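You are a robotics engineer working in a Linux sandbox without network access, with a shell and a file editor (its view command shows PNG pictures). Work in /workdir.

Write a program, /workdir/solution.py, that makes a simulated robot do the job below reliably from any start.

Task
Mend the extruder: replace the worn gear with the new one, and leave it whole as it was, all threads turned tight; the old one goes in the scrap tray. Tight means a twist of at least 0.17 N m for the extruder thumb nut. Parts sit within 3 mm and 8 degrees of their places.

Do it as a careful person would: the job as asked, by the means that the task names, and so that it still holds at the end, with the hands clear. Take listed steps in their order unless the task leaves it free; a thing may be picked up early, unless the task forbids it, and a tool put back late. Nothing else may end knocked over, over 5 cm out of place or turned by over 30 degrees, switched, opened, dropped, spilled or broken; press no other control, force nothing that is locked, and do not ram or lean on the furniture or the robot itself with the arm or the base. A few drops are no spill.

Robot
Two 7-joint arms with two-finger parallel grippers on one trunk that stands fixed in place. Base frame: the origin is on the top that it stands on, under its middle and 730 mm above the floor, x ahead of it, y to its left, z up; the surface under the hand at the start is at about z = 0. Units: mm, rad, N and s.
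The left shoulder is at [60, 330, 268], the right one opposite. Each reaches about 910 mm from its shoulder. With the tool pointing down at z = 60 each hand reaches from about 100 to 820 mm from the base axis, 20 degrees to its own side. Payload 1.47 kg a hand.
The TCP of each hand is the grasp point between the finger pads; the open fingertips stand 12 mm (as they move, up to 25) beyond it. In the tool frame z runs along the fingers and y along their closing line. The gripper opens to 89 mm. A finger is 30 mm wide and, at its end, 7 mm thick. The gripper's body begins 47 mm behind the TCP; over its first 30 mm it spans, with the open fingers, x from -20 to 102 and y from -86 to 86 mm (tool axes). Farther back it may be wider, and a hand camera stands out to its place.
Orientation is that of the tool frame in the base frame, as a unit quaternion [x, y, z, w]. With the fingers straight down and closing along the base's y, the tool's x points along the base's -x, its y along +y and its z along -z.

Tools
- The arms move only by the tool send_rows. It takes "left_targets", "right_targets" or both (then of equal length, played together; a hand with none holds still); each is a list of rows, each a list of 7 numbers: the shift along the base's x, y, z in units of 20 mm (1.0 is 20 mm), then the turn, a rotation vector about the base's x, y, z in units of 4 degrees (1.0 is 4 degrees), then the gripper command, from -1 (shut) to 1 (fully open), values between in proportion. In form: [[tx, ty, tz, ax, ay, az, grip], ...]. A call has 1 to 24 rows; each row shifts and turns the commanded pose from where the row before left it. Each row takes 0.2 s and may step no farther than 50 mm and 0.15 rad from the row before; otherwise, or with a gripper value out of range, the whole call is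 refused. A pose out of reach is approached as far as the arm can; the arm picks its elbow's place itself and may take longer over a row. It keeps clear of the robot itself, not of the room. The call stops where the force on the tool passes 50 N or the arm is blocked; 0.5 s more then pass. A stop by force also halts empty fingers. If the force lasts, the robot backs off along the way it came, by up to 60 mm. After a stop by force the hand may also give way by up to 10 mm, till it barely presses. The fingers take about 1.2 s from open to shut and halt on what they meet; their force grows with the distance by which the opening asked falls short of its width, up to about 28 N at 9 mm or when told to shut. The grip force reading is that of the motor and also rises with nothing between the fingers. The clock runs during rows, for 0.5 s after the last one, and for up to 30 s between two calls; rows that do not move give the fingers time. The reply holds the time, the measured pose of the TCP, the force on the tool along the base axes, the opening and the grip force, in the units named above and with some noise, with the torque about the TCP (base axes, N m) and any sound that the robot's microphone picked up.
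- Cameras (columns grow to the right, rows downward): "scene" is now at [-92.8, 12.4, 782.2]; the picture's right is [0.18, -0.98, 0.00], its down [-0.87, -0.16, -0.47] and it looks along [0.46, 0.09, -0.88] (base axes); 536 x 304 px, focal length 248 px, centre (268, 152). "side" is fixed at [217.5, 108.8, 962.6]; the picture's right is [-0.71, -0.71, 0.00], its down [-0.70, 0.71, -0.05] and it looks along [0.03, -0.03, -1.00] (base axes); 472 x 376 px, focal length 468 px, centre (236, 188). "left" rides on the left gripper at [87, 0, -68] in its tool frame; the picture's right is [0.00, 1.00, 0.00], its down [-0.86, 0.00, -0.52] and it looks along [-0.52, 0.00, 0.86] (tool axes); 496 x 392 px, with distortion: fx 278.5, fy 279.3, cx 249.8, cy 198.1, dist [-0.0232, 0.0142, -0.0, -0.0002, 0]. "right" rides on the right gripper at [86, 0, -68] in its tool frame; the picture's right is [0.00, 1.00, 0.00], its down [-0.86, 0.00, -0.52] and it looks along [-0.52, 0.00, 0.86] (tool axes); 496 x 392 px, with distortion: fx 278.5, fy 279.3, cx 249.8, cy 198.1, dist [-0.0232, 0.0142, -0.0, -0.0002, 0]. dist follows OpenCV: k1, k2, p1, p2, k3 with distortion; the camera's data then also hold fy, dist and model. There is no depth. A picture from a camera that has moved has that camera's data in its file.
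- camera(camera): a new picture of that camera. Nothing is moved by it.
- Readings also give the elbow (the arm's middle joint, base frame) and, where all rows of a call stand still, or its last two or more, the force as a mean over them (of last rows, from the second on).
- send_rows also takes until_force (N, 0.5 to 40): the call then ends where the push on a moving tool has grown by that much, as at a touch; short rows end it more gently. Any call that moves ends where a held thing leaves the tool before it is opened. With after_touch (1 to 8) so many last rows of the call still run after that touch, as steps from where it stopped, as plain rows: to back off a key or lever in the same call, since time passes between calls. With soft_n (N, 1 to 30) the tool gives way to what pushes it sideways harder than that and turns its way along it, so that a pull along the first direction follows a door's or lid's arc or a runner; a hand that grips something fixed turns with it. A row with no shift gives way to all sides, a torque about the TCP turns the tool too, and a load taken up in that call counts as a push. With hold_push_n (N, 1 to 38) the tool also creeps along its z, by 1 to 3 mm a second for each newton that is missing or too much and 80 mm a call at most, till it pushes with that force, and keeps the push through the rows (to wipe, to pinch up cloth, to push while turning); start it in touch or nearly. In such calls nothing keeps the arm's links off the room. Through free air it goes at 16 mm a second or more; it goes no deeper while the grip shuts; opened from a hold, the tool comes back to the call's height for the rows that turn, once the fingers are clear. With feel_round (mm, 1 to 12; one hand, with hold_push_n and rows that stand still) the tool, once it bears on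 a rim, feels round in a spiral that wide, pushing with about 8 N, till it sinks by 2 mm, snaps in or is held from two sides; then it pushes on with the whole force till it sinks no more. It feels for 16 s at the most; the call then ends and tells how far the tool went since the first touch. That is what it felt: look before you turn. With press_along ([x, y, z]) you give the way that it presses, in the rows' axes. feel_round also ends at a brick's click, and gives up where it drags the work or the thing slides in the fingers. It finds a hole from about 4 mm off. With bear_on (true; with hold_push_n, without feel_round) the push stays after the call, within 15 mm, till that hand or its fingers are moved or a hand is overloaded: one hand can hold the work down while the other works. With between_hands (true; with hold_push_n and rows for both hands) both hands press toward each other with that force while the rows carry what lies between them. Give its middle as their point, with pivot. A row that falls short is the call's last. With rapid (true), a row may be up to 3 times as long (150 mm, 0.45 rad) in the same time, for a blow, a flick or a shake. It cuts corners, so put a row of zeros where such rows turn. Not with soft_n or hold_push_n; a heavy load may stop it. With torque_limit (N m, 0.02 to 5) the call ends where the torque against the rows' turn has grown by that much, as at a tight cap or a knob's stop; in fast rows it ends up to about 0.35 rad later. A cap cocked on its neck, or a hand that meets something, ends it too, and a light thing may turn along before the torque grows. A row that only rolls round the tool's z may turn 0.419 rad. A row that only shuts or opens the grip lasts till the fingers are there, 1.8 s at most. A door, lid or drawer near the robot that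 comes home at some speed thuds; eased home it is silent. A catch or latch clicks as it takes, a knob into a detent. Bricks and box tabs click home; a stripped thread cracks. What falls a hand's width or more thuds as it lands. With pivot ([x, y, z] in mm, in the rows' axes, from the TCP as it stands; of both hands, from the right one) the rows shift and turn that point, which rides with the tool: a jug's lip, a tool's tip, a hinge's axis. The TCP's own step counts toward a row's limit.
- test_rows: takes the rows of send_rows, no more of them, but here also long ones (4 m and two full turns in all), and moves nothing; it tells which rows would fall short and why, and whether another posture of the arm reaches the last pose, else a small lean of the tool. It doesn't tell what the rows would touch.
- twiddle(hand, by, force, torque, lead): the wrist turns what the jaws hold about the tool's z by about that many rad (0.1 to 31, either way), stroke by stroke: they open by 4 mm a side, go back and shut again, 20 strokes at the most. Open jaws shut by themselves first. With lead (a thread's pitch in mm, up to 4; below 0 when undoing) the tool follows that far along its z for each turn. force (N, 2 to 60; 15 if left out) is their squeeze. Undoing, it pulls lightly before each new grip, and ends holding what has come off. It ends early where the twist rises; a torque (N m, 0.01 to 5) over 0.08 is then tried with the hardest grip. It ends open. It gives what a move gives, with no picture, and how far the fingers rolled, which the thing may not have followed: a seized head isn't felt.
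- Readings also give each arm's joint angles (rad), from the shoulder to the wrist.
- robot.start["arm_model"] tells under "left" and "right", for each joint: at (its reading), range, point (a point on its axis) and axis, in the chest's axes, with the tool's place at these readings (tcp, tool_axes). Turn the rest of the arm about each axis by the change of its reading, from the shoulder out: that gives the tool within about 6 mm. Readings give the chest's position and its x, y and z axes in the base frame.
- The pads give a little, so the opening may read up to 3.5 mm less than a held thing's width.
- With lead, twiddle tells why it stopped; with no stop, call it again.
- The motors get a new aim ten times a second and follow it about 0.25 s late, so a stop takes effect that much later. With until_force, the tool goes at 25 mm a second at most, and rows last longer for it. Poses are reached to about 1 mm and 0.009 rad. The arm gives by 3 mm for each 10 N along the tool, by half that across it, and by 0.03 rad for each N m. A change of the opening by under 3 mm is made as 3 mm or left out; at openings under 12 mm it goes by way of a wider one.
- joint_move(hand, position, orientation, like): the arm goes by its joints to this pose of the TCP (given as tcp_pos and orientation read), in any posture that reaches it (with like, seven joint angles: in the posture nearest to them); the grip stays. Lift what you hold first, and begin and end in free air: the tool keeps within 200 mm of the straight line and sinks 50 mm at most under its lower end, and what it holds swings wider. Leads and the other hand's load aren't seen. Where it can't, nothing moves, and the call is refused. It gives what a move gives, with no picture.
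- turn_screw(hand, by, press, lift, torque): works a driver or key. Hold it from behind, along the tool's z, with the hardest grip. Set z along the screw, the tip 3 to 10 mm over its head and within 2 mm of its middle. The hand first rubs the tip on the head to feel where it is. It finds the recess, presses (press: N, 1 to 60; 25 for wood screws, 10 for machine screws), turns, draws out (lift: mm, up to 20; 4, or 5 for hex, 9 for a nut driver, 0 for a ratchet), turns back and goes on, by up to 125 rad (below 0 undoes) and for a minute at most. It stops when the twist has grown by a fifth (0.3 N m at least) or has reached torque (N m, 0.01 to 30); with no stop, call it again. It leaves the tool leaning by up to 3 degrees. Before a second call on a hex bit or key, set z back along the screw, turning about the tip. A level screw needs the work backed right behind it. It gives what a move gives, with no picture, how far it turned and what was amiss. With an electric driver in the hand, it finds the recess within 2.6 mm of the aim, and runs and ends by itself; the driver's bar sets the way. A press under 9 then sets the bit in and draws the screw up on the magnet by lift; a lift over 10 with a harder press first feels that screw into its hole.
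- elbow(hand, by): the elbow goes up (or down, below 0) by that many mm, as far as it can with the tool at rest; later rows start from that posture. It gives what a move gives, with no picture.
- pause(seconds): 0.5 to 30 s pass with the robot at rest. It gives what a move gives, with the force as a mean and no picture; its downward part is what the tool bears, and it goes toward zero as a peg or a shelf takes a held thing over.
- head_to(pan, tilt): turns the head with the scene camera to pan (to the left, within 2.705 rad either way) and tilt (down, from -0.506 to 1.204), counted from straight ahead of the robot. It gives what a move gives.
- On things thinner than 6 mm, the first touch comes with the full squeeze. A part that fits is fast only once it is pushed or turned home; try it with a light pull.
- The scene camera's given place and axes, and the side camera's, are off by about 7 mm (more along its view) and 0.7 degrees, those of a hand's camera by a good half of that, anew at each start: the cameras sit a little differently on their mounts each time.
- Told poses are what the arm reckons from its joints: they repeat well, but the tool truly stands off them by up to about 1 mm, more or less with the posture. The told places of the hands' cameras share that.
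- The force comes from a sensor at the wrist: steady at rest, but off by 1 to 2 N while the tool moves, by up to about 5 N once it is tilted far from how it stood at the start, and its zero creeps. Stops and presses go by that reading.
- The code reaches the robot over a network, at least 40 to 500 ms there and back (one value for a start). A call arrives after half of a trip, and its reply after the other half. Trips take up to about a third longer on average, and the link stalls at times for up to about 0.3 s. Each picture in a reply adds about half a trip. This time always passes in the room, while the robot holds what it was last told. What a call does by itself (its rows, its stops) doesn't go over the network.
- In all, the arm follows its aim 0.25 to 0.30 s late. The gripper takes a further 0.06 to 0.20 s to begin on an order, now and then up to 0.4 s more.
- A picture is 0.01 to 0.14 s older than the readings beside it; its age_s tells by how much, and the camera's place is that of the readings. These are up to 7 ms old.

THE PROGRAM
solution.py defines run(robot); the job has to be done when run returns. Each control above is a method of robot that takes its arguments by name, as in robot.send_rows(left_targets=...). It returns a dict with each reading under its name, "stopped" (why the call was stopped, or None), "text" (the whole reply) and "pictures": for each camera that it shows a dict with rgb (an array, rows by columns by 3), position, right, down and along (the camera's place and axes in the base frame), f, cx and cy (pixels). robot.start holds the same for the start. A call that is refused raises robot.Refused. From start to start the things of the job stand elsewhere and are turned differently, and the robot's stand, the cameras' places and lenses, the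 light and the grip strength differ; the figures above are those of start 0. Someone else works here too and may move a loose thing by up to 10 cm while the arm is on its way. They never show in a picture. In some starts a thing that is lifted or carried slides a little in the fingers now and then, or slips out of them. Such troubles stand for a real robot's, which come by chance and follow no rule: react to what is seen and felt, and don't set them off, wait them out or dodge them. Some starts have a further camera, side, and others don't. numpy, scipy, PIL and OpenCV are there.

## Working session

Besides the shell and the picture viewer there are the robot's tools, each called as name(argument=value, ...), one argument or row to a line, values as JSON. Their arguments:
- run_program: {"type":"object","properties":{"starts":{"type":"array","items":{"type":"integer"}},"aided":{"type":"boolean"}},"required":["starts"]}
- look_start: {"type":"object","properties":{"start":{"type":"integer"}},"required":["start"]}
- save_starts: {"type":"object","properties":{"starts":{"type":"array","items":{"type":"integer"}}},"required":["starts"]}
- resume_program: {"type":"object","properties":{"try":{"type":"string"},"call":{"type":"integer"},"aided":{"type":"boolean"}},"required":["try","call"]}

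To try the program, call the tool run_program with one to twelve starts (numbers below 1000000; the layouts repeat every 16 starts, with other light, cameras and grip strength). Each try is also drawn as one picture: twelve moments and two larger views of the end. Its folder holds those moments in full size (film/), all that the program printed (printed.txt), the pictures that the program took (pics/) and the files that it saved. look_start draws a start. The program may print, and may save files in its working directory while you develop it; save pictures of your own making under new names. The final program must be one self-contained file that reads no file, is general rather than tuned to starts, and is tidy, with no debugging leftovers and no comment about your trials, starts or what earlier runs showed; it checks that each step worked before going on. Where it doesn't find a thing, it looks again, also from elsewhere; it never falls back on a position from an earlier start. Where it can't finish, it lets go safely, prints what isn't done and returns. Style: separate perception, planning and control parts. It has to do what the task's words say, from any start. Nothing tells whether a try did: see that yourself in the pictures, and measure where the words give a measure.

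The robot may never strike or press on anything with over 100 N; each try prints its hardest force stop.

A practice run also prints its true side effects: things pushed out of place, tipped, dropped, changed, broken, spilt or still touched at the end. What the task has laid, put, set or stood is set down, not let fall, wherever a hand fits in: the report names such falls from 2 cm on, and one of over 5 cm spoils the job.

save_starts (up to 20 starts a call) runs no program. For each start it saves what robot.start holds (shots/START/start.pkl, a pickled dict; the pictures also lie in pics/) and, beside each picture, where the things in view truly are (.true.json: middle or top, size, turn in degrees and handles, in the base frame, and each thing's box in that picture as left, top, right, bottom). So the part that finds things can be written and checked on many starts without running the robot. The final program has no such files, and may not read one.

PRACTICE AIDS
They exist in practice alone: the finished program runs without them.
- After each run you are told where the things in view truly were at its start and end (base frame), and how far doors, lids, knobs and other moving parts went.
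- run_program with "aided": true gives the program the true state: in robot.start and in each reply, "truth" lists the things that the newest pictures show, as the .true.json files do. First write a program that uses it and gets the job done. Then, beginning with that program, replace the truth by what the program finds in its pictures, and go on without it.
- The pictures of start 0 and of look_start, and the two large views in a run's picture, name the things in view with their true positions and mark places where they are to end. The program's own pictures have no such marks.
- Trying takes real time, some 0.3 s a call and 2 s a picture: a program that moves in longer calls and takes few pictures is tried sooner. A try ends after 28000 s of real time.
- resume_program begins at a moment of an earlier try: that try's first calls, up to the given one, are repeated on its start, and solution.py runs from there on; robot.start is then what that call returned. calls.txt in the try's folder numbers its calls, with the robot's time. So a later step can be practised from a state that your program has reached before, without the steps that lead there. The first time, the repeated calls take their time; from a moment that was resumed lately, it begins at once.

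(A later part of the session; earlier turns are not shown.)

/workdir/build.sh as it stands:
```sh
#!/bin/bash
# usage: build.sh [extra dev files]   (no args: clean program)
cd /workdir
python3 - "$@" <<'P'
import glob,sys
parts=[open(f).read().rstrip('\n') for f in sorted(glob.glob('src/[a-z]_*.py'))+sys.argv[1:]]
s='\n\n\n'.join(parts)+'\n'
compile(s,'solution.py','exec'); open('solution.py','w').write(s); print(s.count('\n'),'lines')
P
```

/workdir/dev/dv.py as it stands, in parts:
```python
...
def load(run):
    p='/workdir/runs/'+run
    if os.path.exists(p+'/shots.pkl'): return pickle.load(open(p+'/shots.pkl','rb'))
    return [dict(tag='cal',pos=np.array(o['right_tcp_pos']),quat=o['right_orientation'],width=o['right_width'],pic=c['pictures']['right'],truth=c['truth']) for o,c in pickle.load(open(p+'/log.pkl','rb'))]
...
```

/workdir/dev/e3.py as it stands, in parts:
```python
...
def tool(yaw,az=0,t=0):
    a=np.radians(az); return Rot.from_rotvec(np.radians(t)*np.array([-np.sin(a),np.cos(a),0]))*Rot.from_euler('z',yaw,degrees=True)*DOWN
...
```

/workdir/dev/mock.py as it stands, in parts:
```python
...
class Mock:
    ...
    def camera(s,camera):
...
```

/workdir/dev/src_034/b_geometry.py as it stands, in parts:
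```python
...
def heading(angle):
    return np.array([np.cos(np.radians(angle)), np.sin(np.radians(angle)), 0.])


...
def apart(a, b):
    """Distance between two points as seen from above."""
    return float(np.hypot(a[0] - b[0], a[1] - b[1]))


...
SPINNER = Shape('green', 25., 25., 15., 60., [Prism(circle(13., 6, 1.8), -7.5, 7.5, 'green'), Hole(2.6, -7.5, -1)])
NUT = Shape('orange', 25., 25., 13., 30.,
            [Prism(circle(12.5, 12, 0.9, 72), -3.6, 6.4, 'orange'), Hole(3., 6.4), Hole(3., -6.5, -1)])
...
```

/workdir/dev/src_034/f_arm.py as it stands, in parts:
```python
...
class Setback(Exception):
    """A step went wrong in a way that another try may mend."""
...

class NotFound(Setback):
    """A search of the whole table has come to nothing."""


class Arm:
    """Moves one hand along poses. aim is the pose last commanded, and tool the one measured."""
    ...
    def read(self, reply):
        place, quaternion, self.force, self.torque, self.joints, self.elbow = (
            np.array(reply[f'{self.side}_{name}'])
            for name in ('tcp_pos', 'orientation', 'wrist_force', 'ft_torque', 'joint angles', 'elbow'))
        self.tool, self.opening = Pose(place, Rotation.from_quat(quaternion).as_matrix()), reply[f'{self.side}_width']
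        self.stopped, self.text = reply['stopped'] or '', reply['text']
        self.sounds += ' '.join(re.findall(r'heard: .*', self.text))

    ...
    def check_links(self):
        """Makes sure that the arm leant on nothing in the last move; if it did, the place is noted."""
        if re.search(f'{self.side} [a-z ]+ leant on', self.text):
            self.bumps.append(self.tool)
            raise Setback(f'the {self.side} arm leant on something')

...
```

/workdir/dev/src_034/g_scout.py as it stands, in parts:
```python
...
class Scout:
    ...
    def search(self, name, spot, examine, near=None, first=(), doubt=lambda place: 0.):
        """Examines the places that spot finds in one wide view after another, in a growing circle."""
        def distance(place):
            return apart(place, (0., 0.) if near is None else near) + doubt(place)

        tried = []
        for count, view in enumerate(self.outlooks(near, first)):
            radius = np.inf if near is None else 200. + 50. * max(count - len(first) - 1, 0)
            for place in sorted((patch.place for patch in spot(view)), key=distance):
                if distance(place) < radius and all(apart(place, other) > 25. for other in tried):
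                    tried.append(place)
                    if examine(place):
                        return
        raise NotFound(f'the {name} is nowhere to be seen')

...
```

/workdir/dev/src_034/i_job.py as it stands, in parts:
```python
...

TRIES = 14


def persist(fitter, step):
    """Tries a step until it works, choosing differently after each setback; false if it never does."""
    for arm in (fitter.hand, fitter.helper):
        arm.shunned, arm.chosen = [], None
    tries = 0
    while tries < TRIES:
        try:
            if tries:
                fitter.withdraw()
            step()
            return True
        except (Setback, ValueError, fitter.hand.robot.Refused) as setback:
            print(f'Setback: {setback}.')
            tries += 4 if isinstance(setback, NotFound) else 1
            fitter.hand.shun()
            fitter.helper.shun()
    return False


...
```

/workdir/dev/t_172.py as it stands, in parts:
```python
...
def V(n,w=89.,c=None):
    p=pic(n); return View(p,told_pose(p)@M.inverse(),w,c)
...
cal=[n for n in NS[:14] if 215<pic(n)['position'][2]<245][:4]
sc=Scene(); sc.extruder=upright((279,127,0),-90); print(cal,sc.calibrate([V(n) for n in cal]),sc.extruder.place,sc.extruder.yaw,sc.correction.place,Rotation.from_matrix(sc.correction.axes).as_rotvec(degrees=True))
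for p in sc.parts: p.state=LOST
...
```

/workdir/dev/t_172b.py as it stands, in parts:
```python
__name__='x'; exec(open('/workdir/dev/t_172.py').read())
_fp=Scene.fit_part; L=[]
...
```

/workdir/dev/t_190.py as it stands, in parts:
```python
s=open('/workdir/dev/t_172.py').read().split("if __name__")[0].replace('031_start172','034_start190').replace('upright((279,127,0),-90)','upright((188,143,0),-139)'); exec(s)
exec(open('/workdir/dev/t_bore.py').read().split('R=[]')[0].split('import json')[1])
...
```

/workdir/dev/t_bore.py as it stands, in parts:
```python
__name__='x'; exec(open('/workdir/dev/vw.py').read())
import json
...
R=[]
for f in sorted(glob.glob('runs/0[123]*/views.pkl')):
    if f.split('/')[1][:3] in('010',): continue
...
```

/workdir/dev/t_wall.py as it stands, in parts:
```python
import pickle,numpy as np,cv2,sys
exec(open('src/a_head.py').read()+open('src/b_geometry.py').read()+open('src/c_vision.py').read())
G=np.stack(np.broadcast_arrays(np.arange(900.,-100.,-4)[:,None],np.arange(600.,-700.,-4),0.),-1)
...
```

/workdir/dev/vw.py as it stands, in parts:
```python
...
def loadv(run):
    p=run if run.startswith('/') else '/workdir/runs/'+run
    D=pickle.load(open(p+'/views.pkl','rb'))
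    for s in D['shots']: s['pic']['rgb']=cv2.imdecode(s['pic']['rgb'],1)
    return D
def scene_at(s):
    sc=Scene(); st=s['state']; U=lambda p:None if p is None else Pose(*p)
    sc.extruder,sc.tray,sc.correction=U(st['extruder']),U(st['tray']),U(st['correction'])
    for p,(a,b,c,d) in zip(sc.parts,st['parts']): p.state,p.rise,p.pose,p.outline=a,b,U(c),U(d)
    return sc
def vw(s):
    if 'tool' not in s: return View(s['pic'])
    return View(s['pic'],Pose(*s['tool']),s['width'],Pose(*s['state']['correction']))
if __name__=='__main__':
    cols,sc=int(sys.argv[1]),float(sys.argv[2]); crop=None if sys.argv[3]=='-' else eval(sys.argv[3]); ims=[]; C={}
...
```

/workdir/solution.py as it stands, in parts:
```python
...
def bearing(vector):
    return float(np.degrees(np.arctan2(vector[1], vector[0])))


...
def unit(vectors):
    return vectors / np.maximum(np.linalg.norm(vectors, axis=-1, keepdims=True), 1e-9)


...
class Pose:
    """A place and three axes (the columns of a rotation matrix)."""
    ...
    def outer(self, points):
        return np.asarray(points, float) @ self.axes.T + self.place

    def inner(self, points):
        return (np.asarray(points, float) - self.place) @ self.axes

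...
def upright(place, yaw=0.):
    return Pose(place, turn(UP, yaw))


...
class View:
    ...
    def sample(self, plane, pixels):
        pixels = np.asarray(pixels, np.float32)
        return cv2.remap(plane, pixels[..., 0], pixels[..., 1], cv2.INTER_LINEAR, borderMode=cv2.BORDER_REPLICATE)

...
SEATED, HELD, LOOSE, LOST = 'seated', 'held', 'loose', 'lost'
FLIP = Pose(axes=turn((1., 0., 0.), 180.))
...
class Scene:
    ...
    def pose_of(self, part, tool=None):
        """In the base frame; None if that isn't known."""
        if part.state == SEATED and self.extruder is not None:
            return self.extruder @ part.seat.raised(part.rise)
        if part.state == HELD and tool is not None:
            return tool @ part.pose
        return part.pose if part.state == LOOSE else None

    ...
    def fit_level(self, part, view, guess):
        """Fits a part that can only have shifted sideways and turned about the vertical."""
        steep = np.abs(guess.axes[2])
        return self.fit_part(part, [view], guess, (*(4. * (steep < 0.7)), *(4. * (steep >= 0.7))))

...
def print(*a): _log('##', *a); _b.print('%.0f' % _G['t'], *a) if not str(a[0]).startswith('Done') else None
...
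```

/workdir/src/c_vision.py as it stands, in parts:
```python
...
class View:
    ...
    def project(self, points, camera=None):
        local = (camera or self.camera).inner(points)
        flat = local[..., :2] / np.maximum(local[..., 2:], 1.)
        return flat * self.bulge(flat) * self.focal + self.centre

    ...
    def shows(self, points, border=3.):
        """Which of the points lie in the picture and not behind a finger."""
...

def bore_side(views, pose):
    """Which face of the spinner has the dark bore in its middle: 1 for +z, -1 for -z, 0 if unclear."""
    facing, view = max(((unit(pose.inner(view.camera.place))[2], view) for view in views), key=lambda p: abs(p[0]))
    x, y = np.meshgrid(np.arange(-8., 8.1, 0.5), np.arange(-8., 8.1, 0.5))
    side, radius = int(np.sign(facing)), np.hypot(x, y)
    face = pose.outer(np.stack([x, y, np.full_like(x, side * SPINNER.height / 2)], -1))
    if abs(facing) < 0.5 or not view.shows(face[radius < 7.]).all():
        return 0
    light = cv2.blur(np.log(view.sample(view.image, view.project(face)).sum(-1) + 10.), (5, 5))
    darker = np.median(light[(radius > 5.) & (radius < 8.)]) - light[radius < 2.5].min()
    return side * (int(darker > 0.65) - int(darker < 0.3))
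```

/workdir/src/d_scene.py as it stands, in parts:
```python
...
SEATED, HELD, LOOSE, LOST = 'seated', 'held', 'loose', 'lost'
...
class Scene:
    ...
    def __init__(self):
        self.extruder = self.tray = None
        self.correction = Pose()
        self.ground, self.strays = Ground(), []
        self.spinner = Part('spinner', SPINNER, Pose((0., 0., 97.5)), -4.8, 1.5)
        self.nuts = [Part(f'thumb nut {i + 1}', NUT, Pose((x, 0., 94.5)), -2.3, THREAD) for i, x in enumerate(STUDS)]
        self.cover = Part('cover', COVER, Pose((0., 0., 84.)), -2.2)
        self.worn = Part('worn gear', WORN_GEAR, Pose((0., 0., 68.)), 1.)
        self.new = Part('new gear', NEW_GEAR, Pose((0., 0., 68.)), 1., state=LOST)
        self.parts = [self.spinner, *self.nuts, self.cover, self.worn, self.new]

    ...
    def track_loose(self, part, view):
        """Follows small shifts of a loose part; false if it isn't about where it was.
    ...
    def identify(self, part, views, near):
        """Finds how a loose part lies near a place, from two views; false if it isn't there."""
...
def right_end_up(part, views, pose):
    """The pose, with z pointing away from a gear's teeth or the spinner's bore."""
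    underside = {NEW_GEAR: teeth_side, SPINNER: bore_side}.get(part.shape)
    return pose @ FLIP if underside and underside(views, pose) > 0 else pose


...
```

```bash
cd /workdir; cat > dev/t_nv.py <<'P'
__name__='x'; exec(open('/workdir/dev/vw.py').read())
D=loadv('035_start9')['shots']; ims=[]
for i in range(20,len(D)):
    s=D[i]
    if 'tool' not in s: continue
    v=vw(s); T=[t for t in s['truth'] if 'thumb nut' in t['name']]
    T=[t for t in T if t['centre'][2]<60 or apart(t['centre'],v.tool.place)<20]
    if not T: continue
    t=T[0]; p=v.project(np.array(t['centre'],float)); d=np.linalg.norm(v.camera.place-t['centre']); r=int(279*22/d)
    im=cv2.getRectSubPix(s['pic']['rgb'][...,::-1].copy(),(2*r,2*r),(float(p[0]),float(p[1]))); im=cv2.resize(im,(200,200),interpolation=cv2.INTER_CUBIC)
    cv2.putText(im,'%d t%s d%.0f'%(i,t['tilt'],d),(3,14),0,.5,(255,0,0),1); ims.append(im)
while len(ims)%7: ims.append(ims[0]*0)
cv2.imwrite('m.png',np.vstack([np.hstack(ims[i:i+7]) for i in range(0,len(ims),7)]))
P
python3 dev/t_nv.py; grep -v -E "^ *[0-9]+ +[0-9.]+ +(R|\?)" runs/035_start9/log.txt | sed -n '/MARK call/,$p' | grep -E "\*|>|loose|level|outline|identify" | cut -c1-170 | head -48
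```

```text
 153  241.3 * grasp thumb nut 1 loose rise 6.00 TRUE [401. 50. 7.] y16 t0
 154  243.0 > r 1 [0. 0. 0.] r0  = [400.7 49.7 64.9] y-240 l0.3 q117 F [0.3 0.2 0. ] T0.01 w37.2 
 156  246.7 > r 12 [-0.1 12. 85.1] r150  = [400.9 61.1 149.9] y-90 l6.9 q-25 F [ 0.4 0.2 -0.1] T0.00 w37.2 
 157  246.7 loose thumb nut 1 True 1.00/108 [401.2 49.1 6.5] y84.1 t0.0 TRUE [401. 50. 7.] y16 t0
 158  249.2 > r 5 [ 0.3 0.1 -93.1] r0  = [401.7 61.3 56.3] y-90 l7.0 q-19 F [ 0.5 0.1 -0.3] T0.01 w37.2 
 159  249.2 loose thumb nut 1 True 1.00/108 [401.4 49.3 6.5] y79.2 t0.0 TRUE [401. 50. 7.] y16 t0
 160  251.0 > r 2 [-0.3 0.1 -5. ] r0  = [400.4 61.1 52. ] y-90 l7.0 q-19 F [ 0.4 0.3 -0.2] T0.01 w37.2 
 161  253.4 > r 8 [ 1. 0.3 -18.8] r0 {'until': 4.0} = [401.8 61.4 32.8] y-90 l7.0 q-18 F [0.3 0.1 0. ] T0.01 w37.2 
 162  254.7 > r 2 [-0.4 0. -4. ] r0 {'until': 4.0} = [401.4 62.2 29.1] y-90 l7.0 q-17 F [0.2 0.1 0. ] T0.01 w37.2 
 163  256.3 > r 1 [0. 0. 0.] r0  = [401.5 62.2 29.1] y-90 l7.0 q-17 F [0.3 0.1 0.1] T0.01 w23.6 
 164  256.3 level thumb nut 1 1.00/75 [-10.5 -0.1 -24.1] y-13.9 t7.0
 164  256.3 outline thumb nut 1 1.00/74 [ -9.9 -0.1 -23.5] y-14.5 t6.9 change [0.7 0.1 0.5] y-0.6 t0.1 TRUE [401. 49. 7.] y16 t0
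 165  259.9 > r 11 [ 0. 0. 120.9] r0  = [401.6 61.7 149.7] y-90 l6.9 q-25 F [ 0.2 0.1 -0.2] T0.01 w23.6 
 167  263.0 > r 3 [ -1.3 -30.2 0. ] r0  = [400.1 31.6 149.9] y-90 l7.8 q-42 F [ 0.3 0.3 -0.1] T0.01 w23.6 
 168  264.5 > r 3 [0. 0. 0.] r0  = [400.4 31.5 150. ] y-90 l30.4 q-84 F [ 0.4 0.3 -0.1] T0.04 w23.6 
 169  265.9 > r 3 [0. 0. 0.] r0  = [399.6 31.8 149.9] y-90 l53.0 q-128 F [ 0.7 0.5 -0.1] T0.11 w23.6 
 170  267.2 > r 2 [0. 0. 0.] r0  = [399.8 32. 150.3] y-90 l68.2 q-149 F [ 0.3 0.6 -0.1] T0.06 w23.6 
 172  271.0 > r 12 [ 0. 0. -95.9] r0  = [400.1 32. 54. ] y-90 l68.2 q-168 F [0.5 0.5 0.1] T0.09 w23.6 
 172  271.0 * set_down thumb nut 1 held rise 6.00 TRUE [400. 50. 36.] y4 t75
 173  274.1 > r 14 [ -0.2 -0.4 -34. ] r0 {'until': 3.0} = [399.6 32.1 30.4] y-90 l68.1 q-171 F [0.6 0.5 0.6] T0.09 w23.6 stopped in row 12: touch;
 174  275.6 > r 1 [0. 0. 0.] r0  = [400. 31.1 30.7] y-90 l68.2 q-171 F [0.5 0.4 0. ] T0.09 w37.2 
 175  277.2 > r 4 [ 0. 0. 35.] r0  = [399.3 31.1 65.2] y-90 l68.0 q-166 F [0.5 0.4 0.1] T0.10 w37.2 
 176  277.2 loose thumb nut 1 False 0.57/108 [399.6 50.5 11.7] y46.8 t75.1 TRUE [399. 47. 12.] y0 t90
 177  279.6 > r 5 [ 0. 0. 84.6] r0  = [399.1 31.2 149.6] y-90 l68.1 q-149 F [0.7 0.5 0.1] T0.12 w37.2 
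 178  281.5 > r 1 [0. 0. 0.] r0  = [400.2 31.3 149.9] y-90 l68.2 q-149 F [ 0.8 0.4 -0.2] T0.13 w88.8 
 180  283.4 > r 3 [ 7.3 19.1 36.7] r1  = [408. 50.4 186.9] y-89 l45.4 q-108 F [0.3 0.5 0. ] T0.05 w88.8 
 181  284.9 > r 3 [ 7.3 19.1 36.6] r1  = [414.6 69.6 223.2] y-88 l22.7 q-58 F [0.8 0.2 0. ] T0.05 w88.8 
 182  286.5 > r 3 [ 7.3 19. 36.7] r1  = [422. 88.8 260.4] y-88 l0.5 q-30 F [0.2 0.1 0. ] T0.01 w88.8 
 183  287.9 > r 2 [0. 0. 0.] r-32  = [421.9 88.7 260.1] y-120 l0.3 q-0 F [ 0.2 0.2 -0.2] T0.01 w88.8 
 186  290.5 > r 4 [ -21.7 -44.6 -110. ] r0  = [399.8 44.1 149.8] y-120 l0.2 q-1 F [ 0.2 0.3 -0.1] T0.01 w88.8 
 189  293.8 > r 7 [0. 0. 0.] r-120  = [400.3 44.2 150.6] y-240 l0.2 q114 F [0.2 0.2 0. ] T0.01 w88.8 
 190  293.8 identify thumb nut 1 [400. 44. 12.] True [399. 47. 12.6] y11.4 t90.6 TRUE [399. 47. 12.] y0 t90
 192  296.9 > r 2 [-0.9 3. 0. ] r-0  = [399.4 47.4 150.4] y-240 l0.2 q114 F [ 0.5 0. -0.1] T0.01 w88.8 
 195  300.5 > r 9 [0. 0. 0.] r180  = [399. 47.1 150.6] y-59 l0.5 q-56 F [ 0.3 -0.2 -0.3] T0.02 w88.8 
 198  303.3 > r 5 [0. 0. 0.] r-90  = [399. 46.9 150. ] y-150 l0.4 q27 F [ 0.4 0.5 -0.3] T0.01 w88.8 
 199  303.3 * grasp thumb nut 1 loose rise 6.00 TRUE [399. 47. 12.] y0 t90
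 200  305.6 > r 1 [0. 0. 0.] r0  = [399. 46.6 149.7] y-150 l0.4 q27 F [ 0.4 0.3 -0.1] T0.01 w36.8 
 202  307.8 > r 5 [-2. 8.8 0. ] r72  = [396.6 55.8 150.7] y-77 l0.1 q-38 F [-0.1 0.3 -0.3] T0.02 w36.8 
 203  307.8 loose thumb nut 1 True 0.97/108 [398.6 47.5 12.7] y11.4 t90.0 TRUE [399. 47. 12.] y0 t90
 204  310.1 > r 5 [ 0.2 0.5 -89.2] r-1  = [397.6 56.3 60.7] y-78 l0.4 q-31 F [0.2 0.2 0.2] T0.02 w36.8 
 205  310.1 loose thumb nut 1 True 0.93/108 [399.4 46.8 12.4] y11.3 t89.5 TRUE [399. 47. 12.] y0 t90
 206  312.1 > r 3 [ 0.2 -0.6 -5.4] r-1  = [397.2 56.3 55.1] y-79 l0.4 q-30 F [ 0.4 0.4 -0.1] T0.01 w36.8 
 207  314.6 > r 8 [ 0.6 -0.6 -18.8] r0 {'until': 4.0} = [397.9 55.1 36.6] y-79 l0.4 q-28 F [0.6 0.3 0. ] T0.01 w36.8 
 208  315.8 > r 2 [-0.1 0.6 -4. ] r0 {'until': 4.0} = [397.9 56.2 32.6] y-79 l0.4 q-28 F [ 0.5 0.4 -0.1] T0.01 w36.8 
 209  317.5 > r 1 [0. 0. 0.] r0  = [397.9 56.2 32.6] y-79 l0.4 q-28 F [ 0.5 0.3 -0.2] T0.02 w25.2 
 210  317.5 level thumb nut 1 0.87/78 [ -9. 0. -20.2] y-87.6 t88.9
 210  317.5 outline thumb nut 1 0.87/79 [ -9.4 -0.1 -20.6] y-96.6 t89.6 change [-0.3 -0.2 0.4] y-1.7 t5.0 TRUE [400. 47. 12.] y1 t90
 211  321.0 > r 10 [ 0. 0. 117.4] r0  = [397.8 55.6 150.1] y-79 l0.4 q-36 F [ 0.3 0.3 -0.3] T0.01 w25.2 
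```

View /workdir/m.png

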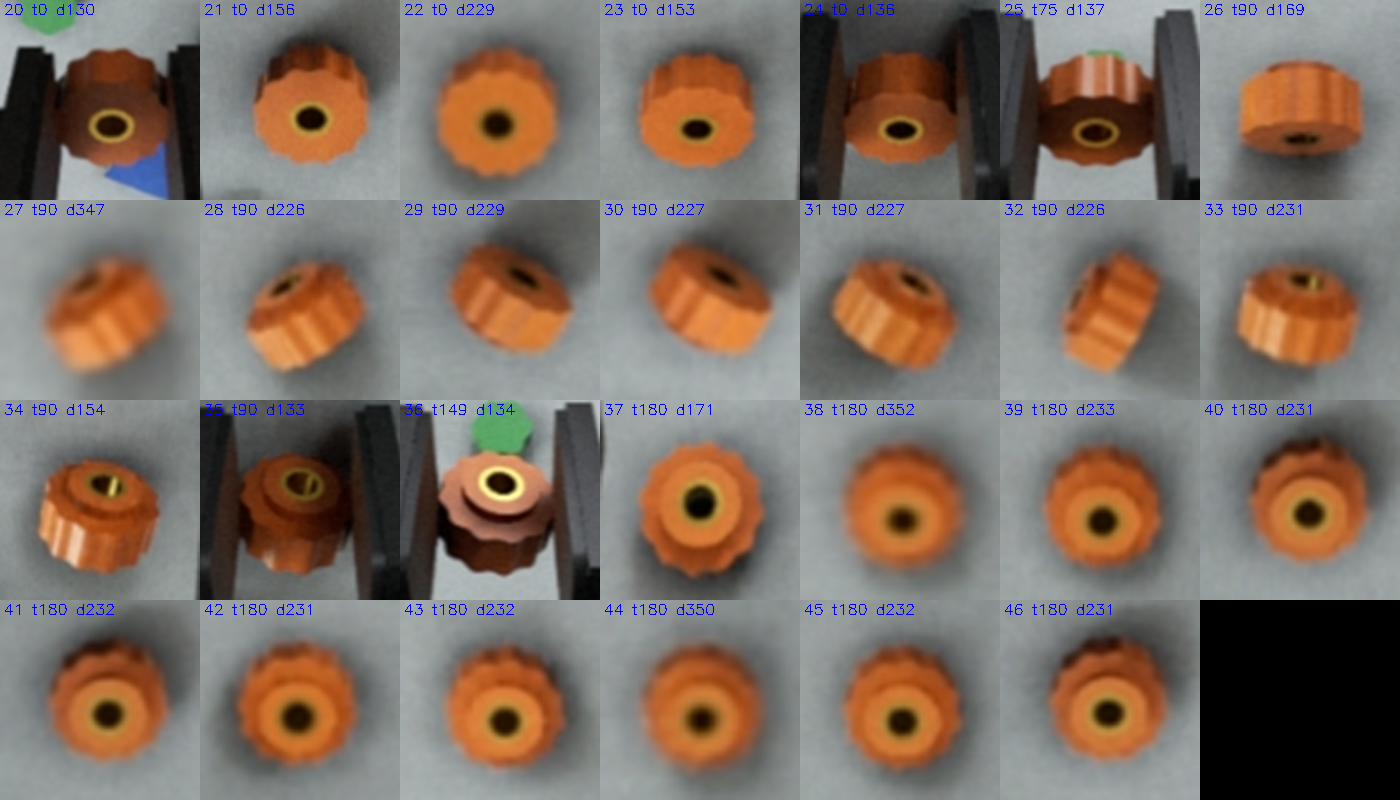

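```bash
cd /workdir; cp dev/solution_034.py solution.py; tail -1 runs/031_start172/calls.txt; ls runs/031_start172/pics/*.png | wc -l; cat > dev/t_hub.py <<'P'
__name__='x'; exec(open('/workdir/dev/vw.py').read())
def both(sc,part,v,pose):
    a=sc.fit_level(part,v,pose); b=sc.fit_level(part,v,a.pose@FLIP)
    return a,b,abs(unit(pose.inner(v.camera.place))[2]),np.linalg.norm(pose.place-v.camera.place)
def shade(v,pose):
    facing=unit(pose.inner(v.camera.place))[2]; side=np.sign(facing)
    x,y=np.meshgrid(np.arange(-6.,6.1,.5),np.arange(-6.,6.1,.5))
    L=lambda x,y:np.log(v.sample(v.image,v.project(pose.outer(np.stack([x,y,np.full_like(x,side*6.5)],-1)))).sum(-1)+10.)
    d=cv2.blur(L(x,y),(9,9))+9*(np.hypot(x,y)>3.5); k=d.argmin(); cx,cy=x.flat[k],y.flat[k]
    a=np.radians(bearing(pose.inner(v.camera.place))+np.arange(-100,101,10.)); ring=lambda rs:L(cx+np.array(rs)[:,None]*np.cos(a),cy+np.array(rs)[:,None]*np.sin(a)).mean(0)
    return float(np.median(ring([6.,6.5,7.])-ring([9.3,9.8,10.3])))
if sys.argv[1]=='pos':
    D=loadv('035_start9')['shots']
    for i in range(20,47):
        s=D[i]; sc=scene_at(s); v=vw(s); n=sc.nuts[0]
        pose=sc.pose_of(n,v.tool)
        if i>=37: pose=upright((396.3,44.7,6.5))@FLIP; n.state=LOOSE; n.pose=pose
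        if pose is None: continue
        a,b,c,d=both(sc,n,v,pose); w=sc.fit_level(n,v,pose@FLIP); w2=sc.fit_level(n,v,w.pose@FLIP)
        print(i,n.state,'t%.0f cos %.2f d%.0f  right %.2f/%d flipped %.2f/%d | from wrong %.2f -> %.2f | shade %.2f %.2f'%(pose.tilt,c,d,a.support,a.count,b.support,b.count,w.support,w2.support,shade(v,a.pose),shade(v,w.pose)))
else:
    R=[]; k=int(sys.argv[1])
    for f in sorted(glob.glob('runs/0[12]*/views.pkl'))[4:][k::2]:
        for i,s in enumerate(pickle.load(open(f,'rb'))['shots']):
            if 'tool' not in s or len(s['state']['parts'][0])!=4 or 'correction' not in s['state']: continue
            sc=scene_at(s); tool=Pose(*s['tool'])
            for n in sc.nuts:
                if n.state!=LOOSE or apart(n.pose.place,tool.place)>12 or tool.place[2]>160: continue
                if s['pic']['rgb'].ndim!=3: s['pic']['rgb']=cv2.imdecode(s['pic']['rgb'],1)
                v=vw(s); a,b,c,d=both(sc,n,v,n.pose)
                if a.good: R.append((f.split('/')[1],i,round(n.pose.tilt),round(c,2),round(d),round(a.support,2),round(b.support,2),round(shade(v,a.pose),3)))
    for lo,hi in ((0,190),(190,999)):
        Q=[r for r in R if lo<=r[4]<hi]
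        print(lo,len(Q),'gain',np.percentile([r[6]-r[5] for r in Q],[0,10,50,90,99,100]).round(2).tolist(),'shade',np.percentile([r[7] for r in Q],[0,10,50,90,99,100]).round(3).tolist())
    for r in sorted(R,key=lambda r:r[5]-r[6])[:4]+sorted(R,key=lambda r:-r[7])[:4]: print(r)
P
python3 dev/t_hub.py pos; (python3 dev/t_hub.py 0 > /tmp/h0 2>&1 &  python3 dev/t_hub.py 1 > /tmp/h1 2>&1; wait); cat /tmp/h0 /tmp/h1
```

```text
1926 2801.2 s camera
432
20 held t0 cos 0.73 d130  right 0.92/83 flipped 0.70/83 | from wrong 0.55 -> 0.93 | shade 0.10 0.10
21 loose t0 cos 0.82 d157  right 0.99/108 flipped 0.93/108 | from wrong 0.90 -> 0.99 | shade 0.02 0.02
22 loose t0 cos 0.89 d230  right 1.00/108 flipped 1.00/108 | from wrong 1.00 -> 1.00 | shade -0.00 -0.00
23 loose t0 cos 0.72 d154  right 1.00/108 flipped 0.83/108 | from wrong 0.84 -> 1.00 | shade -0.01 -0.01
24 held t0 cos 0.61 d136  right 1.00/75 flipped 0.73/78 | from wrong 0.38 -> 1.00 | shade 0.17 0.16
25 held t75 cos 0.61 d137  right 1.00/73 flipped 0.66/74 | from wrong 0.36 -> 1.00 | shade 0.17 0.14
26 loose t75 cos 0.55 d170  right 0.54/108 flipped 0.73/108 | from wrong 0.20 -> 0.54 | shade -0.08 -0.05
30 loose t91 cos 0.36 d227  right 0.98/108 flipped 0.79/108 | from wrong 0.79 -> 1.00 | shade -0.11 -0.17
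31 loose t91 cos 0.37 d227  right 0.98/84 flipped 0.98/84 | from wrong 0.89 -> 0.96 | shade 0.06 0.07
32 loose t91 cos 0.11 d226  right 0.95/84 flipped 1.00/84 | from wrong 0.71 -> 0.93 | shade -0.06 -0.01
33 loose t91 cos 0.42 d230  right 0.97/108 flipped 0.78/108 | from wrong 0.79 -> 0.96 | shade 0.05 0.01
34 loose t90 cos 0.63 d153  right 0.93/108 flipped 0.81/108 | from wrong 0.74 -> 0.93 | shade 0.15 0.10
35 held t89 cos 0.72 d133  right 0.85/80 flipped 0.70/80 | from wrong 0.55 -> 0.88 | shade 0.37 0.43
36 held t149 cos 0.71 d133  right 0.85/79 flipped 0.60/78 | from wrong 0.48 -> 0.86 | shade 0.66 0.71
37 loose t180 cos 0.99 d172  right 1.00/108 flipped 1.00/108 | from wrong 1.00 -> 1.00 | shade 0.30 0.31
38 loose t180 cos 0.92 d353  right 1.00/108 flipped 1.00/108 | from wrong 1.00 -> 1.00 | shade 0.20 0.20
39 loose t180 cos 0.92 d233  right 1.00/108 flipped 1.00/108 | from wrong 1.00 -> 1.00 | shade 0.21 0.21
40 loose t180 cos 0.93 d231  right 1.00/108 flipped 1.00/108 | from wrong 1.00 -> 1.00 | shade 0.27 0.27
41 loose t180 cos 0.93 d232  right 1.00/108 flipped 1.00/108 | from wrong 1.00 -> 1.00 | shade 0.31 0.31
42 loose t180 cos 0.93 d232  right 1.00/108 flipped 1.00/108 | from wrong 1.00 -> 1.00 | shade 0.22 0.21
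43 loose t180 cos 0.93 d232  right 1.00/108 flipped 1.00/108 | from wrong 1.00 -> 1.00 | shade 0.31 0.28
44 loose t180 cos 0.93 d350  right 1.00/108 flipped 1.00/108 | from wrong 1.00 -> 1.00 | shade 0.22 0.21
45 loose t180 cos 0.93 d232  right 1.00/108 flipped 1.00/108 | from wrong 1.00 -> 1.00 | shade 0.23 0.24
46 loose t180 cos 0.93 d232  right 1.00/108 flipped 1.00/108 | from wrong 1.00 -> 1.00 | shade 0.34 0.31
0 90 gain [-0.15, -0.14, -0.1, -0.06, -0.02, -0.01] shade [-0.046, -0.02, 0.001, 0.013, 0.02, 0.024]
190 48 gain [-0.04, -0.02, 0.0, 0.0, 0.01, 0.01] shade [-0.022, -0.01, -0.003, 0.003, 0.013, 0.015]
('026_start110', 48, 0, np.float64(0.92), 231, 0.99, 1.0, -0.001)
('012_start17', 48, 0, np.float64(0.93), 226, 1.0, 1.0, -0.008)
('012_start17', 54, 0, np.float64(0.92), 226, 1.0, 1.0, -0.005)
('012_start20', 48, 0, np.float64(0.92), 232, 1.0, 1.0, -0.001)
('016_start45', 64, 0, np.float64(0.8), 149, 1.0, 0.9, 0.024)
('017_start40', 23, 0, np.float64(0.82), 157, 1.0, 0.88, 0.02)
('026_start98', 30, 0, np.float64(0.83), 152, 1.0, 0.94, 0.019)
('012_start30', 49, 0, np.float64(0.83), 138, 1.0, 0.85, 0.017)
0 77 gain [-0.17, -0.13, -0.11, -0.06, -0.04, -0.04] shade [-0.098, -0.016, 0.0, 0.016, 0.023, 0.026]
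190 41 gain [-0.03, -0.01, 0.0, 0.0, 0.0, 0.0] shade [-0.015, -0.012, -0.005, 0.0, 0.008, 0.01]
('012_start19', 48, 0, np.float64(0.92), 223, 1.0, 1.0, -0.005)
('012_start19', 54, 0, np.float64(0.92), 222, 1.0, 1.0, -0.009)
('012_start24', 48, 0, np.float64(0.92), 231, 1.0, 1.0, -0.013)
('012_start26', 53, 0, np.float64(0.93), 223, 1.0, 1.0, -0.001)
('016_start41', 55, 0, np.float64(0.8), 146, 1.0, 0.88, 0.026)
('026_start117', 33, 0, np.float64(0.82), 153, 1.0, 0.88, 0.022)
('012_start19', 60, 0, np.float64(0.8), 140, 0.78, 0.67, 0.021)
('016_start34', 26, 0, np.float64(0.8), 157, 1.0, 0.89, 0.021)
```

```bash
cd /workdir; python3 - <<'P'
def sub(f,a,b):
    s=open(f).read(); assert s.count(a)==1,(f,a,s.count(a)); open(f,'w').write(s.replace(a,b))
s=open('src/c_vision.py').read(); s=s[:s.index('def bore_side')]+'''def end_face(views, pose, height):
    """Which end of a round part shows well (1 for +z, -1 for -z, 0 for neither), and how bright that end is
    along rays from the darkest spot about its middle, with a row for each millimetre."""
    def light(points):
        return np.log(view.sample(view.image, view.project(pose.outer(points))).sum(-1) + 10.)

    view = max(views, key=lambda view: abs(unit(pose.inner(view.camera.place))[2]))
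    sight, across = unit(pose.inner(view.camera.place)), np.arange(-6., 6.1, 0.5)
    face = np.stack(np.broadcast_arrays(across[:, None], across, np.sign(sight[2]) * height / 2), -1)
    central = np.hypot(face[..., 0], face[..., 1]) < 3.5
    spot = face[central][cv2.blur(light(face), (9, 9))[central].argmin()]
    rays = spot + np.arange(11.)[:, None, None] * [heading(bearing(sight) + a) for a in range(-100, 101, 10)]
    shown = abs(sight[2]) > 0.55 and view.shows(pose.outer(rays.reshape(-1, 3))).all()
    return int(np.sign(sight[2]) * shown), light(rays)


def bore_side(views, pose):
    """Which end of the spinner has the dark bore: 1 for +z, -1 for -z, 0 if unclear."""
    side, light = end_face(views, pose, SPINNER.height)
    darker = np.median(light[6] - light[0])
    return side * (int(darker > 0.65) - int(darker < 0.3))


def hub_side(views, pose):
    """Which end of a nut has the hub, which shades the face around it: 1 for +z, -1 for -z, 0 if unclear."""
    side, light = end_face(views, pose, NUT.height)
    darker = np.median(light[6:8].mean(0) - light[9:11].mean(0))
    return side * (int(darker > 0.08) - int(darker < 0.035))
'''
open('src/c_vision.py','w').write(s)
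sub('src/d_scene.py',"away from a gear's teeth or the spinner's bore.","away from a gear's teeth, the spinner's bore or a nut's hub.")
sub('src/d_scene.py','SPINNER: bore_side}','SPINNER: bore_side, NUT: hub_side}')
sub('src/f_arm.py','''class NotFound(Setback):
    """A search of the whole table has come to nothing."""


''','')
sub('src/g_scout.py','raise NotFound(','raise Setback(')
sub('src/f_arm.py',"self.stopped, self.text = reply['stopped'] or '', reply['text']","self.stopped, self.text, self.time = reply['stopped'] or '', reply['text'], reply['time']")
sub('src/i_job.py','TRIES = 14\n','TRIES, PATIENCE = 14, 600.  # for each step: how often, and for how many seconds, it is tried\n')
sub('src/i_job.py','''    tries = 0
    while tries < TRIES:
        try:
            if tries:
''','''    deadline = fitter.hand.time + PATIENCE
    for attempt in range(TRIES):
        if fitter.hand.time > deadline:
            break
        try:
            if attempt:
''')
sub('src/i_job.py',"            tries += 4 if isinstance(setback, NotFound) else 1\n","")
P
cat > dev/t_ends.py <<'P'
__name__='x'; exec(open('/workdir/dev/vw.py').read())
def val(v,pose,shape):
    side,l=end_face([v],pose,shape.height)
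    return side,float(np.median(l[6]-l[0]) if shape is SPINNER else np.median(l[6:8].mean(0)-l[9:11].mean(0)))
if sys.argv[1]=='pos':
    D=loadv('035_start9')['shots']
    for i in (21,22,23,30,31,32,33,34,37,39,40,41,42,43):
        s=D[i]; sc=scene_at(s); v=vw(s); n=sc.nuts[0]; pose=n.pose
        if i>=37: pose=upright((396.3,44.7,6.5))@FLIP
        out=[]
        for start in (pose,pose@FLIP):
            n.state,n.pose=LOOSE,start; ok=sc.track_loose(n,v); out.append((ok,round(float(n.pose.axes[:,2]@pose.axes[:,2]))))
        print(i,round(pose.tilt),np.round(val(v,sc.fit_level(n,v,pose).pose,NUT),2),out)
    for a,b in ((28,29),(30,31),(31,32),(32,33),(39,40),(41,42),(42,43),(45,46)):
        sc=scene_at(D[b]); n=sc.nuts[0]; n.state=LOST; print(a,b,sc.identify(n,[vw(D[a]),vw(D[b])],np.array([398.,46.,12.])),n.pose.place,n.pose.axes[:,2])
    exec(open('/workdir/dev/t_172.py').read().split("if __name__")[0].replace('031_start172','034_start190').replace('upright((279,127,0),-90)','upright((188,143,0),-139)'))
    sp=sc.spinner; sc.identify(sp,[V(140,89.,C),V(144,89.,C)],np.array([348.,152.,12.])); print(sp.pose.axes[:,2])
    for n in (148,151): print(n,sc.track_loose(sp,V(n,37.,C)),sp.pose.axes[:,2])
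    for n,at in ((171,(371,92)),(820,(371,92)),(822,(371,92)),(851,(281,57)),(930,(267,45)),(942,(267,45)),(1000,(331,100)),(1008,(331,100)),(1010,(331,100))):
        out=[]
        for f in (Pose(),FLIP):
            sp.state,sp.pose=LOOSE,upright((*at,7.5))@f; v=V(n,37.,C); out.append((sc.track_loose(sp,v),round(sp.pose.tilt)))
        print(n,out,np.round(val(v,sp.pose,SPINNER),2))
else:
    R={SPINNER:[],NUT:[]}; k=int(sys.argv[1])
    for f in sorted(glob.glob('runs/0[123]*/views.pkl'))[4:-1][k::2]:
        for i,s in enumerate(pickle.load(open(f,'rb'))['shots']):
            if 'tool' not in s or len(s['state']['parts'][0])!=4 or 'correction' not in s['state']: continue
            sc=scene_at(s); tool=Pose(*s['tool'])
            for n in (sc.spinner,*sc.nuts):
                if n.state!=LOOSE or apart(n.pose.place,tool.place)>70 or tool.place[2]>270 or n.pose.tilt>5: continue
                if s['pic']['rgb'].ndim!=3: s['pic']['rgb']=cv2.imdecode(s['pic']['rgb'],1)
                v=vw(s); a=sc.fit_level(n,v,n.pose)
                if a.count>=12 and a.support>=0.5:
                    side,x=val(v,a.pose,n.shape)
                    R[n.shape].append((round(x,3),side,f.split('/')[1],i,round(a.support,2)))
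    for sh,Q in R.items():
        S=[r for r in Q if r[1]]; print(sh.colour,len(Q),len(S),np.percentile([r[0] for r in S],[0,50,90,99,100]).round(3).tolist(),sorted(S)[-3:])
P
python3 dev/t_ends.py pos; (python3 dev/t_ends.py 0 > /tmp/h0 2>&1 &  python3 dev/t_ends.py 1 > /tmp/h1 2>&1; wait); cat /tmp/h0 /tmp/h1
```

```text
21 0 [1.   0.01] [(True, 1), (True, 1)]
22 0 [ 1. -0.] [(True, 1), (True, 1)]
23 0 [ 1.   -0.01] [(True, 1), (True, 1)]
30 91 [ 0.   -0.09] [(True, 1), (True, -1)]
31 91 [0.   0.05] [(True, 1), (True, -1)]
32 91 [ 0.   -0.05] [(True, 1), (True, -1)]
33 91 [0.   0.05] [(True, 1), (True, -1)]
34 90 [-1.    0.12] [(True, 1), (True, 1)]
37 180 [-1.    0.32] [(True, 1), (True, 1)]
39 180 [-1.    0.21] [(True, 1), (True, 1)]
40 180 [-1.    0.29] [(True, 1), (True, 1)]
41 180 [-1.    0.31] [(True, 1), (True, 1)]
42 180 [-1.    0.21] [(True, 1), (True, 1)]
43 180 [-1.    0.33] [(True, 1), (True, 1)]
28 29 True [398.28  42.96  12.5 ] [-0.02  1.   -0.  ]
30 31 True [398.54  43.34  12.5 ] [-0.04  1.   -0.  ]
31 32 True [399.01  43.18  12.49] [ 0.01  1.   -0.  ]
32 33 True [398.97  45.78  12.49] [-0. -1.  0.]
39 40 True [395.18  43.58   6.5 ] [ 0. -0. -1.]
41 42 True [395.21  44.07   6.5 ] [-0. -0. -1.]
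42 43 True [395.73  43.9    6.5 ] [-0. -0. -1.]
45 46 True [395.17  43.48   6.5 ] [ 0. -0. -1.]
[52, 58, 64, 70] True [188.99 143.8   -0.  ] -138.37663715576386 [-2.3   0.69  0.53] [-0.06  0.08  0.01]
[0.91 0.41 0.02]
148 True [0.91 0.42 0.02]
151 True [-0.9  -0.43 -0.02]
171 [(True, 180), (True, 180)] [-1.    3.07]
820 [(True, 180), (True, 180)] [-1.    2.41]
822 [(True, 180), (True, 180)] [-1.    2.23]
851 [(True, 180), (True, 180)] [-1.    3.15]
930 [(True, 180), (True, 180)] [-1.    1.53]
942 [(True, 180), (True, 180)] [-1.    3.28]
1000 [(True, 0), (True, 0)] [ 1.   -0.02]
1008 [(True, 0), (True, 0)] [1. 0.]
1010 [(True, 0), (True, 0)] [1.   0.01]
green 198 165 [-0.104, 0.01, 0.045, 0.174, 0.198] [(0.173, 1, '026_start102', 25, 1.0), (0.177, 1, '026_start107', 61, 1.0), (0.198, 1, '016_start45', 76, 1.0)]
orange 202 198 [-0.044, -0.002, 0.01, 0.018, 0.02] [(0.018, 1, '017_start40', 23, 1.0), (0.018, 1, '026_start98', 30, 1.0), (0.02, 1, '016_start45', 64, 1.0)]
green 176 153 [-0.146, 0.006, 0.035, 0.202, 0.227] [(0.191, 1, '026_start103', 22, 1.0), (0.213, 1, '026_start101', 76, 1.0), (0.227, 1, '026_start103', 68, 1.0)]
orange 150 146 [-0.093, -0.003, 0.01, 0.019, 0.02] [(0.019, 1, '016_start44', 21, 1.0), (0.019, 1, '017_start39', 44, 1.0), (0.02, 1, '026_start117', 33, 1.0)]
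```

```bash
cd /workdir; ./build.sh dev/wrap.py; (timeout 300 python3 dev/mock.py lying=1 pull=20 drop=6 2>&1 | tail -7); ./build.sh; awk 'length>120' solution.py | wc -l; python3 - <<'P'
import ast,re,collections,builtins
s=open('/workdir/solution.py').read(); t=ast.parse(s)
names=[n.name for n in ast.walk(t) if isinstance(n,(ast.FunctionDef,ast.ClassDef))]
names+=[y.id for n in t.body if isinstance(n,ast.Assign) for x in n.targets for y in ast.walk(x) if isinstance(y,ast.Name)]
print('unused',[n for n in sorted(set(names)) if len(re.findall(r'\b'+re.escape(n)+r'\b',s))<2])
bound=set(names)|set(dir(builtins))|{y.id for y in ast.walk(t) if isinstance(y,ast.Name) and isinstance(y.ctx,ast.Store)}|{a.arg for a in ast.walk(t) if isinstance(a,ast.arg)}|{(a.asname or a.name) for a in ast.walk(t) if isinstance(a,ast.alias)}|{h.name for h in ast.walk(t) if isinstance(h,ast.ExceptHandler)}
print('undefined',{y.id for y in ast.walk(t) if isinstance(y,ast.Name)}-bound)
import pickle,glob
print('time in start:', 'time' in pickle.load(open(glob.glob('/workdir/shots/*/start.pkl')[0],'rb')))
P
grep -n -i -E "open\(|start [0-9]|trial|earlier run|debug|truth|pickle" solution.py; sed -n 1,16p solution.py; diff dev/solution_034.py solution.py | grep -c '^[<>]'; tail -42 solution.py | head -26; cp solution.py dev/solution_036.py; rm -rf dev/src_036; cp -r src dev/src_036; md5sum solution.py
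```

```text
2140 lines
329 Setback: the right hand was stopped on its way (the held thing left the tool).
509 The thumb nut 1 is tight at 0.24 N m.
599 The thumb nut 2 is tight at 0.24 N m.
627 The extruder is mended.
cpu 29 calls 516 pics 92
[('spinner', 'seated', 0), ('thumb nut 1', 'seated', np.float64(-0.01)), ('thumb nut 2', 'seated', np.float64(-0.01)), ('cover', 'seated', 0.0), ('worn gear', 'loose', 0.0), ('new gear', 'seated', 0.0)] 627.8000000000042
2052 lines
0
unused ['__matmul__', 'run']
undefined set()
time in start: True
"""Replaces the extruder's worn gear with the new one.

The right hand takes off the spinner, the thumb nuts and the cover, puts the worn gear in the scrap
tray, fits the new gear and builds the extruder up again. The left hand holds the extruder down while
the spinner is pulled off. Lengths are in mm, forces in N, angles in degrees unless said otherwise.
"""
import re
from contextlib import suppress
from dataclasses import dataclass, field
from functools import cached_property, lru_cache, partial
from itertools import chain

import cv2
import numpy as np
from scipy.spatial.transform import Rotation

71
# ======================================================================================
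# The job
# ======================================================================================

TRIES, PATIENCE = 14, 600.  # for each step: how often, and for how many seconds, it is tried


def persist(fitter, step):
    """Tries a step until it works, choosing differently after each setback; false if it never does."""
    for arm in (fitter.hand, fitter.helper):
        arm.shunned, arm.chosen = [], None
    deadline = fitter.hand.time + PATIENCE
    for attempt in range(TRIES):
        if fitter.hand.time > deadline:
            break
        try:
            if attempt:
                fitter.withdraw()
            step()
            return True
        except (Setback, ValueError, fitter.hand.robot.Refused) as setback:
            print(f'Setback: {setback}.')
            fitter.hand.shun()
            fitter.helper.shun()
    return False

6e902142e4444371c0aba660a4448386  solution.py
```

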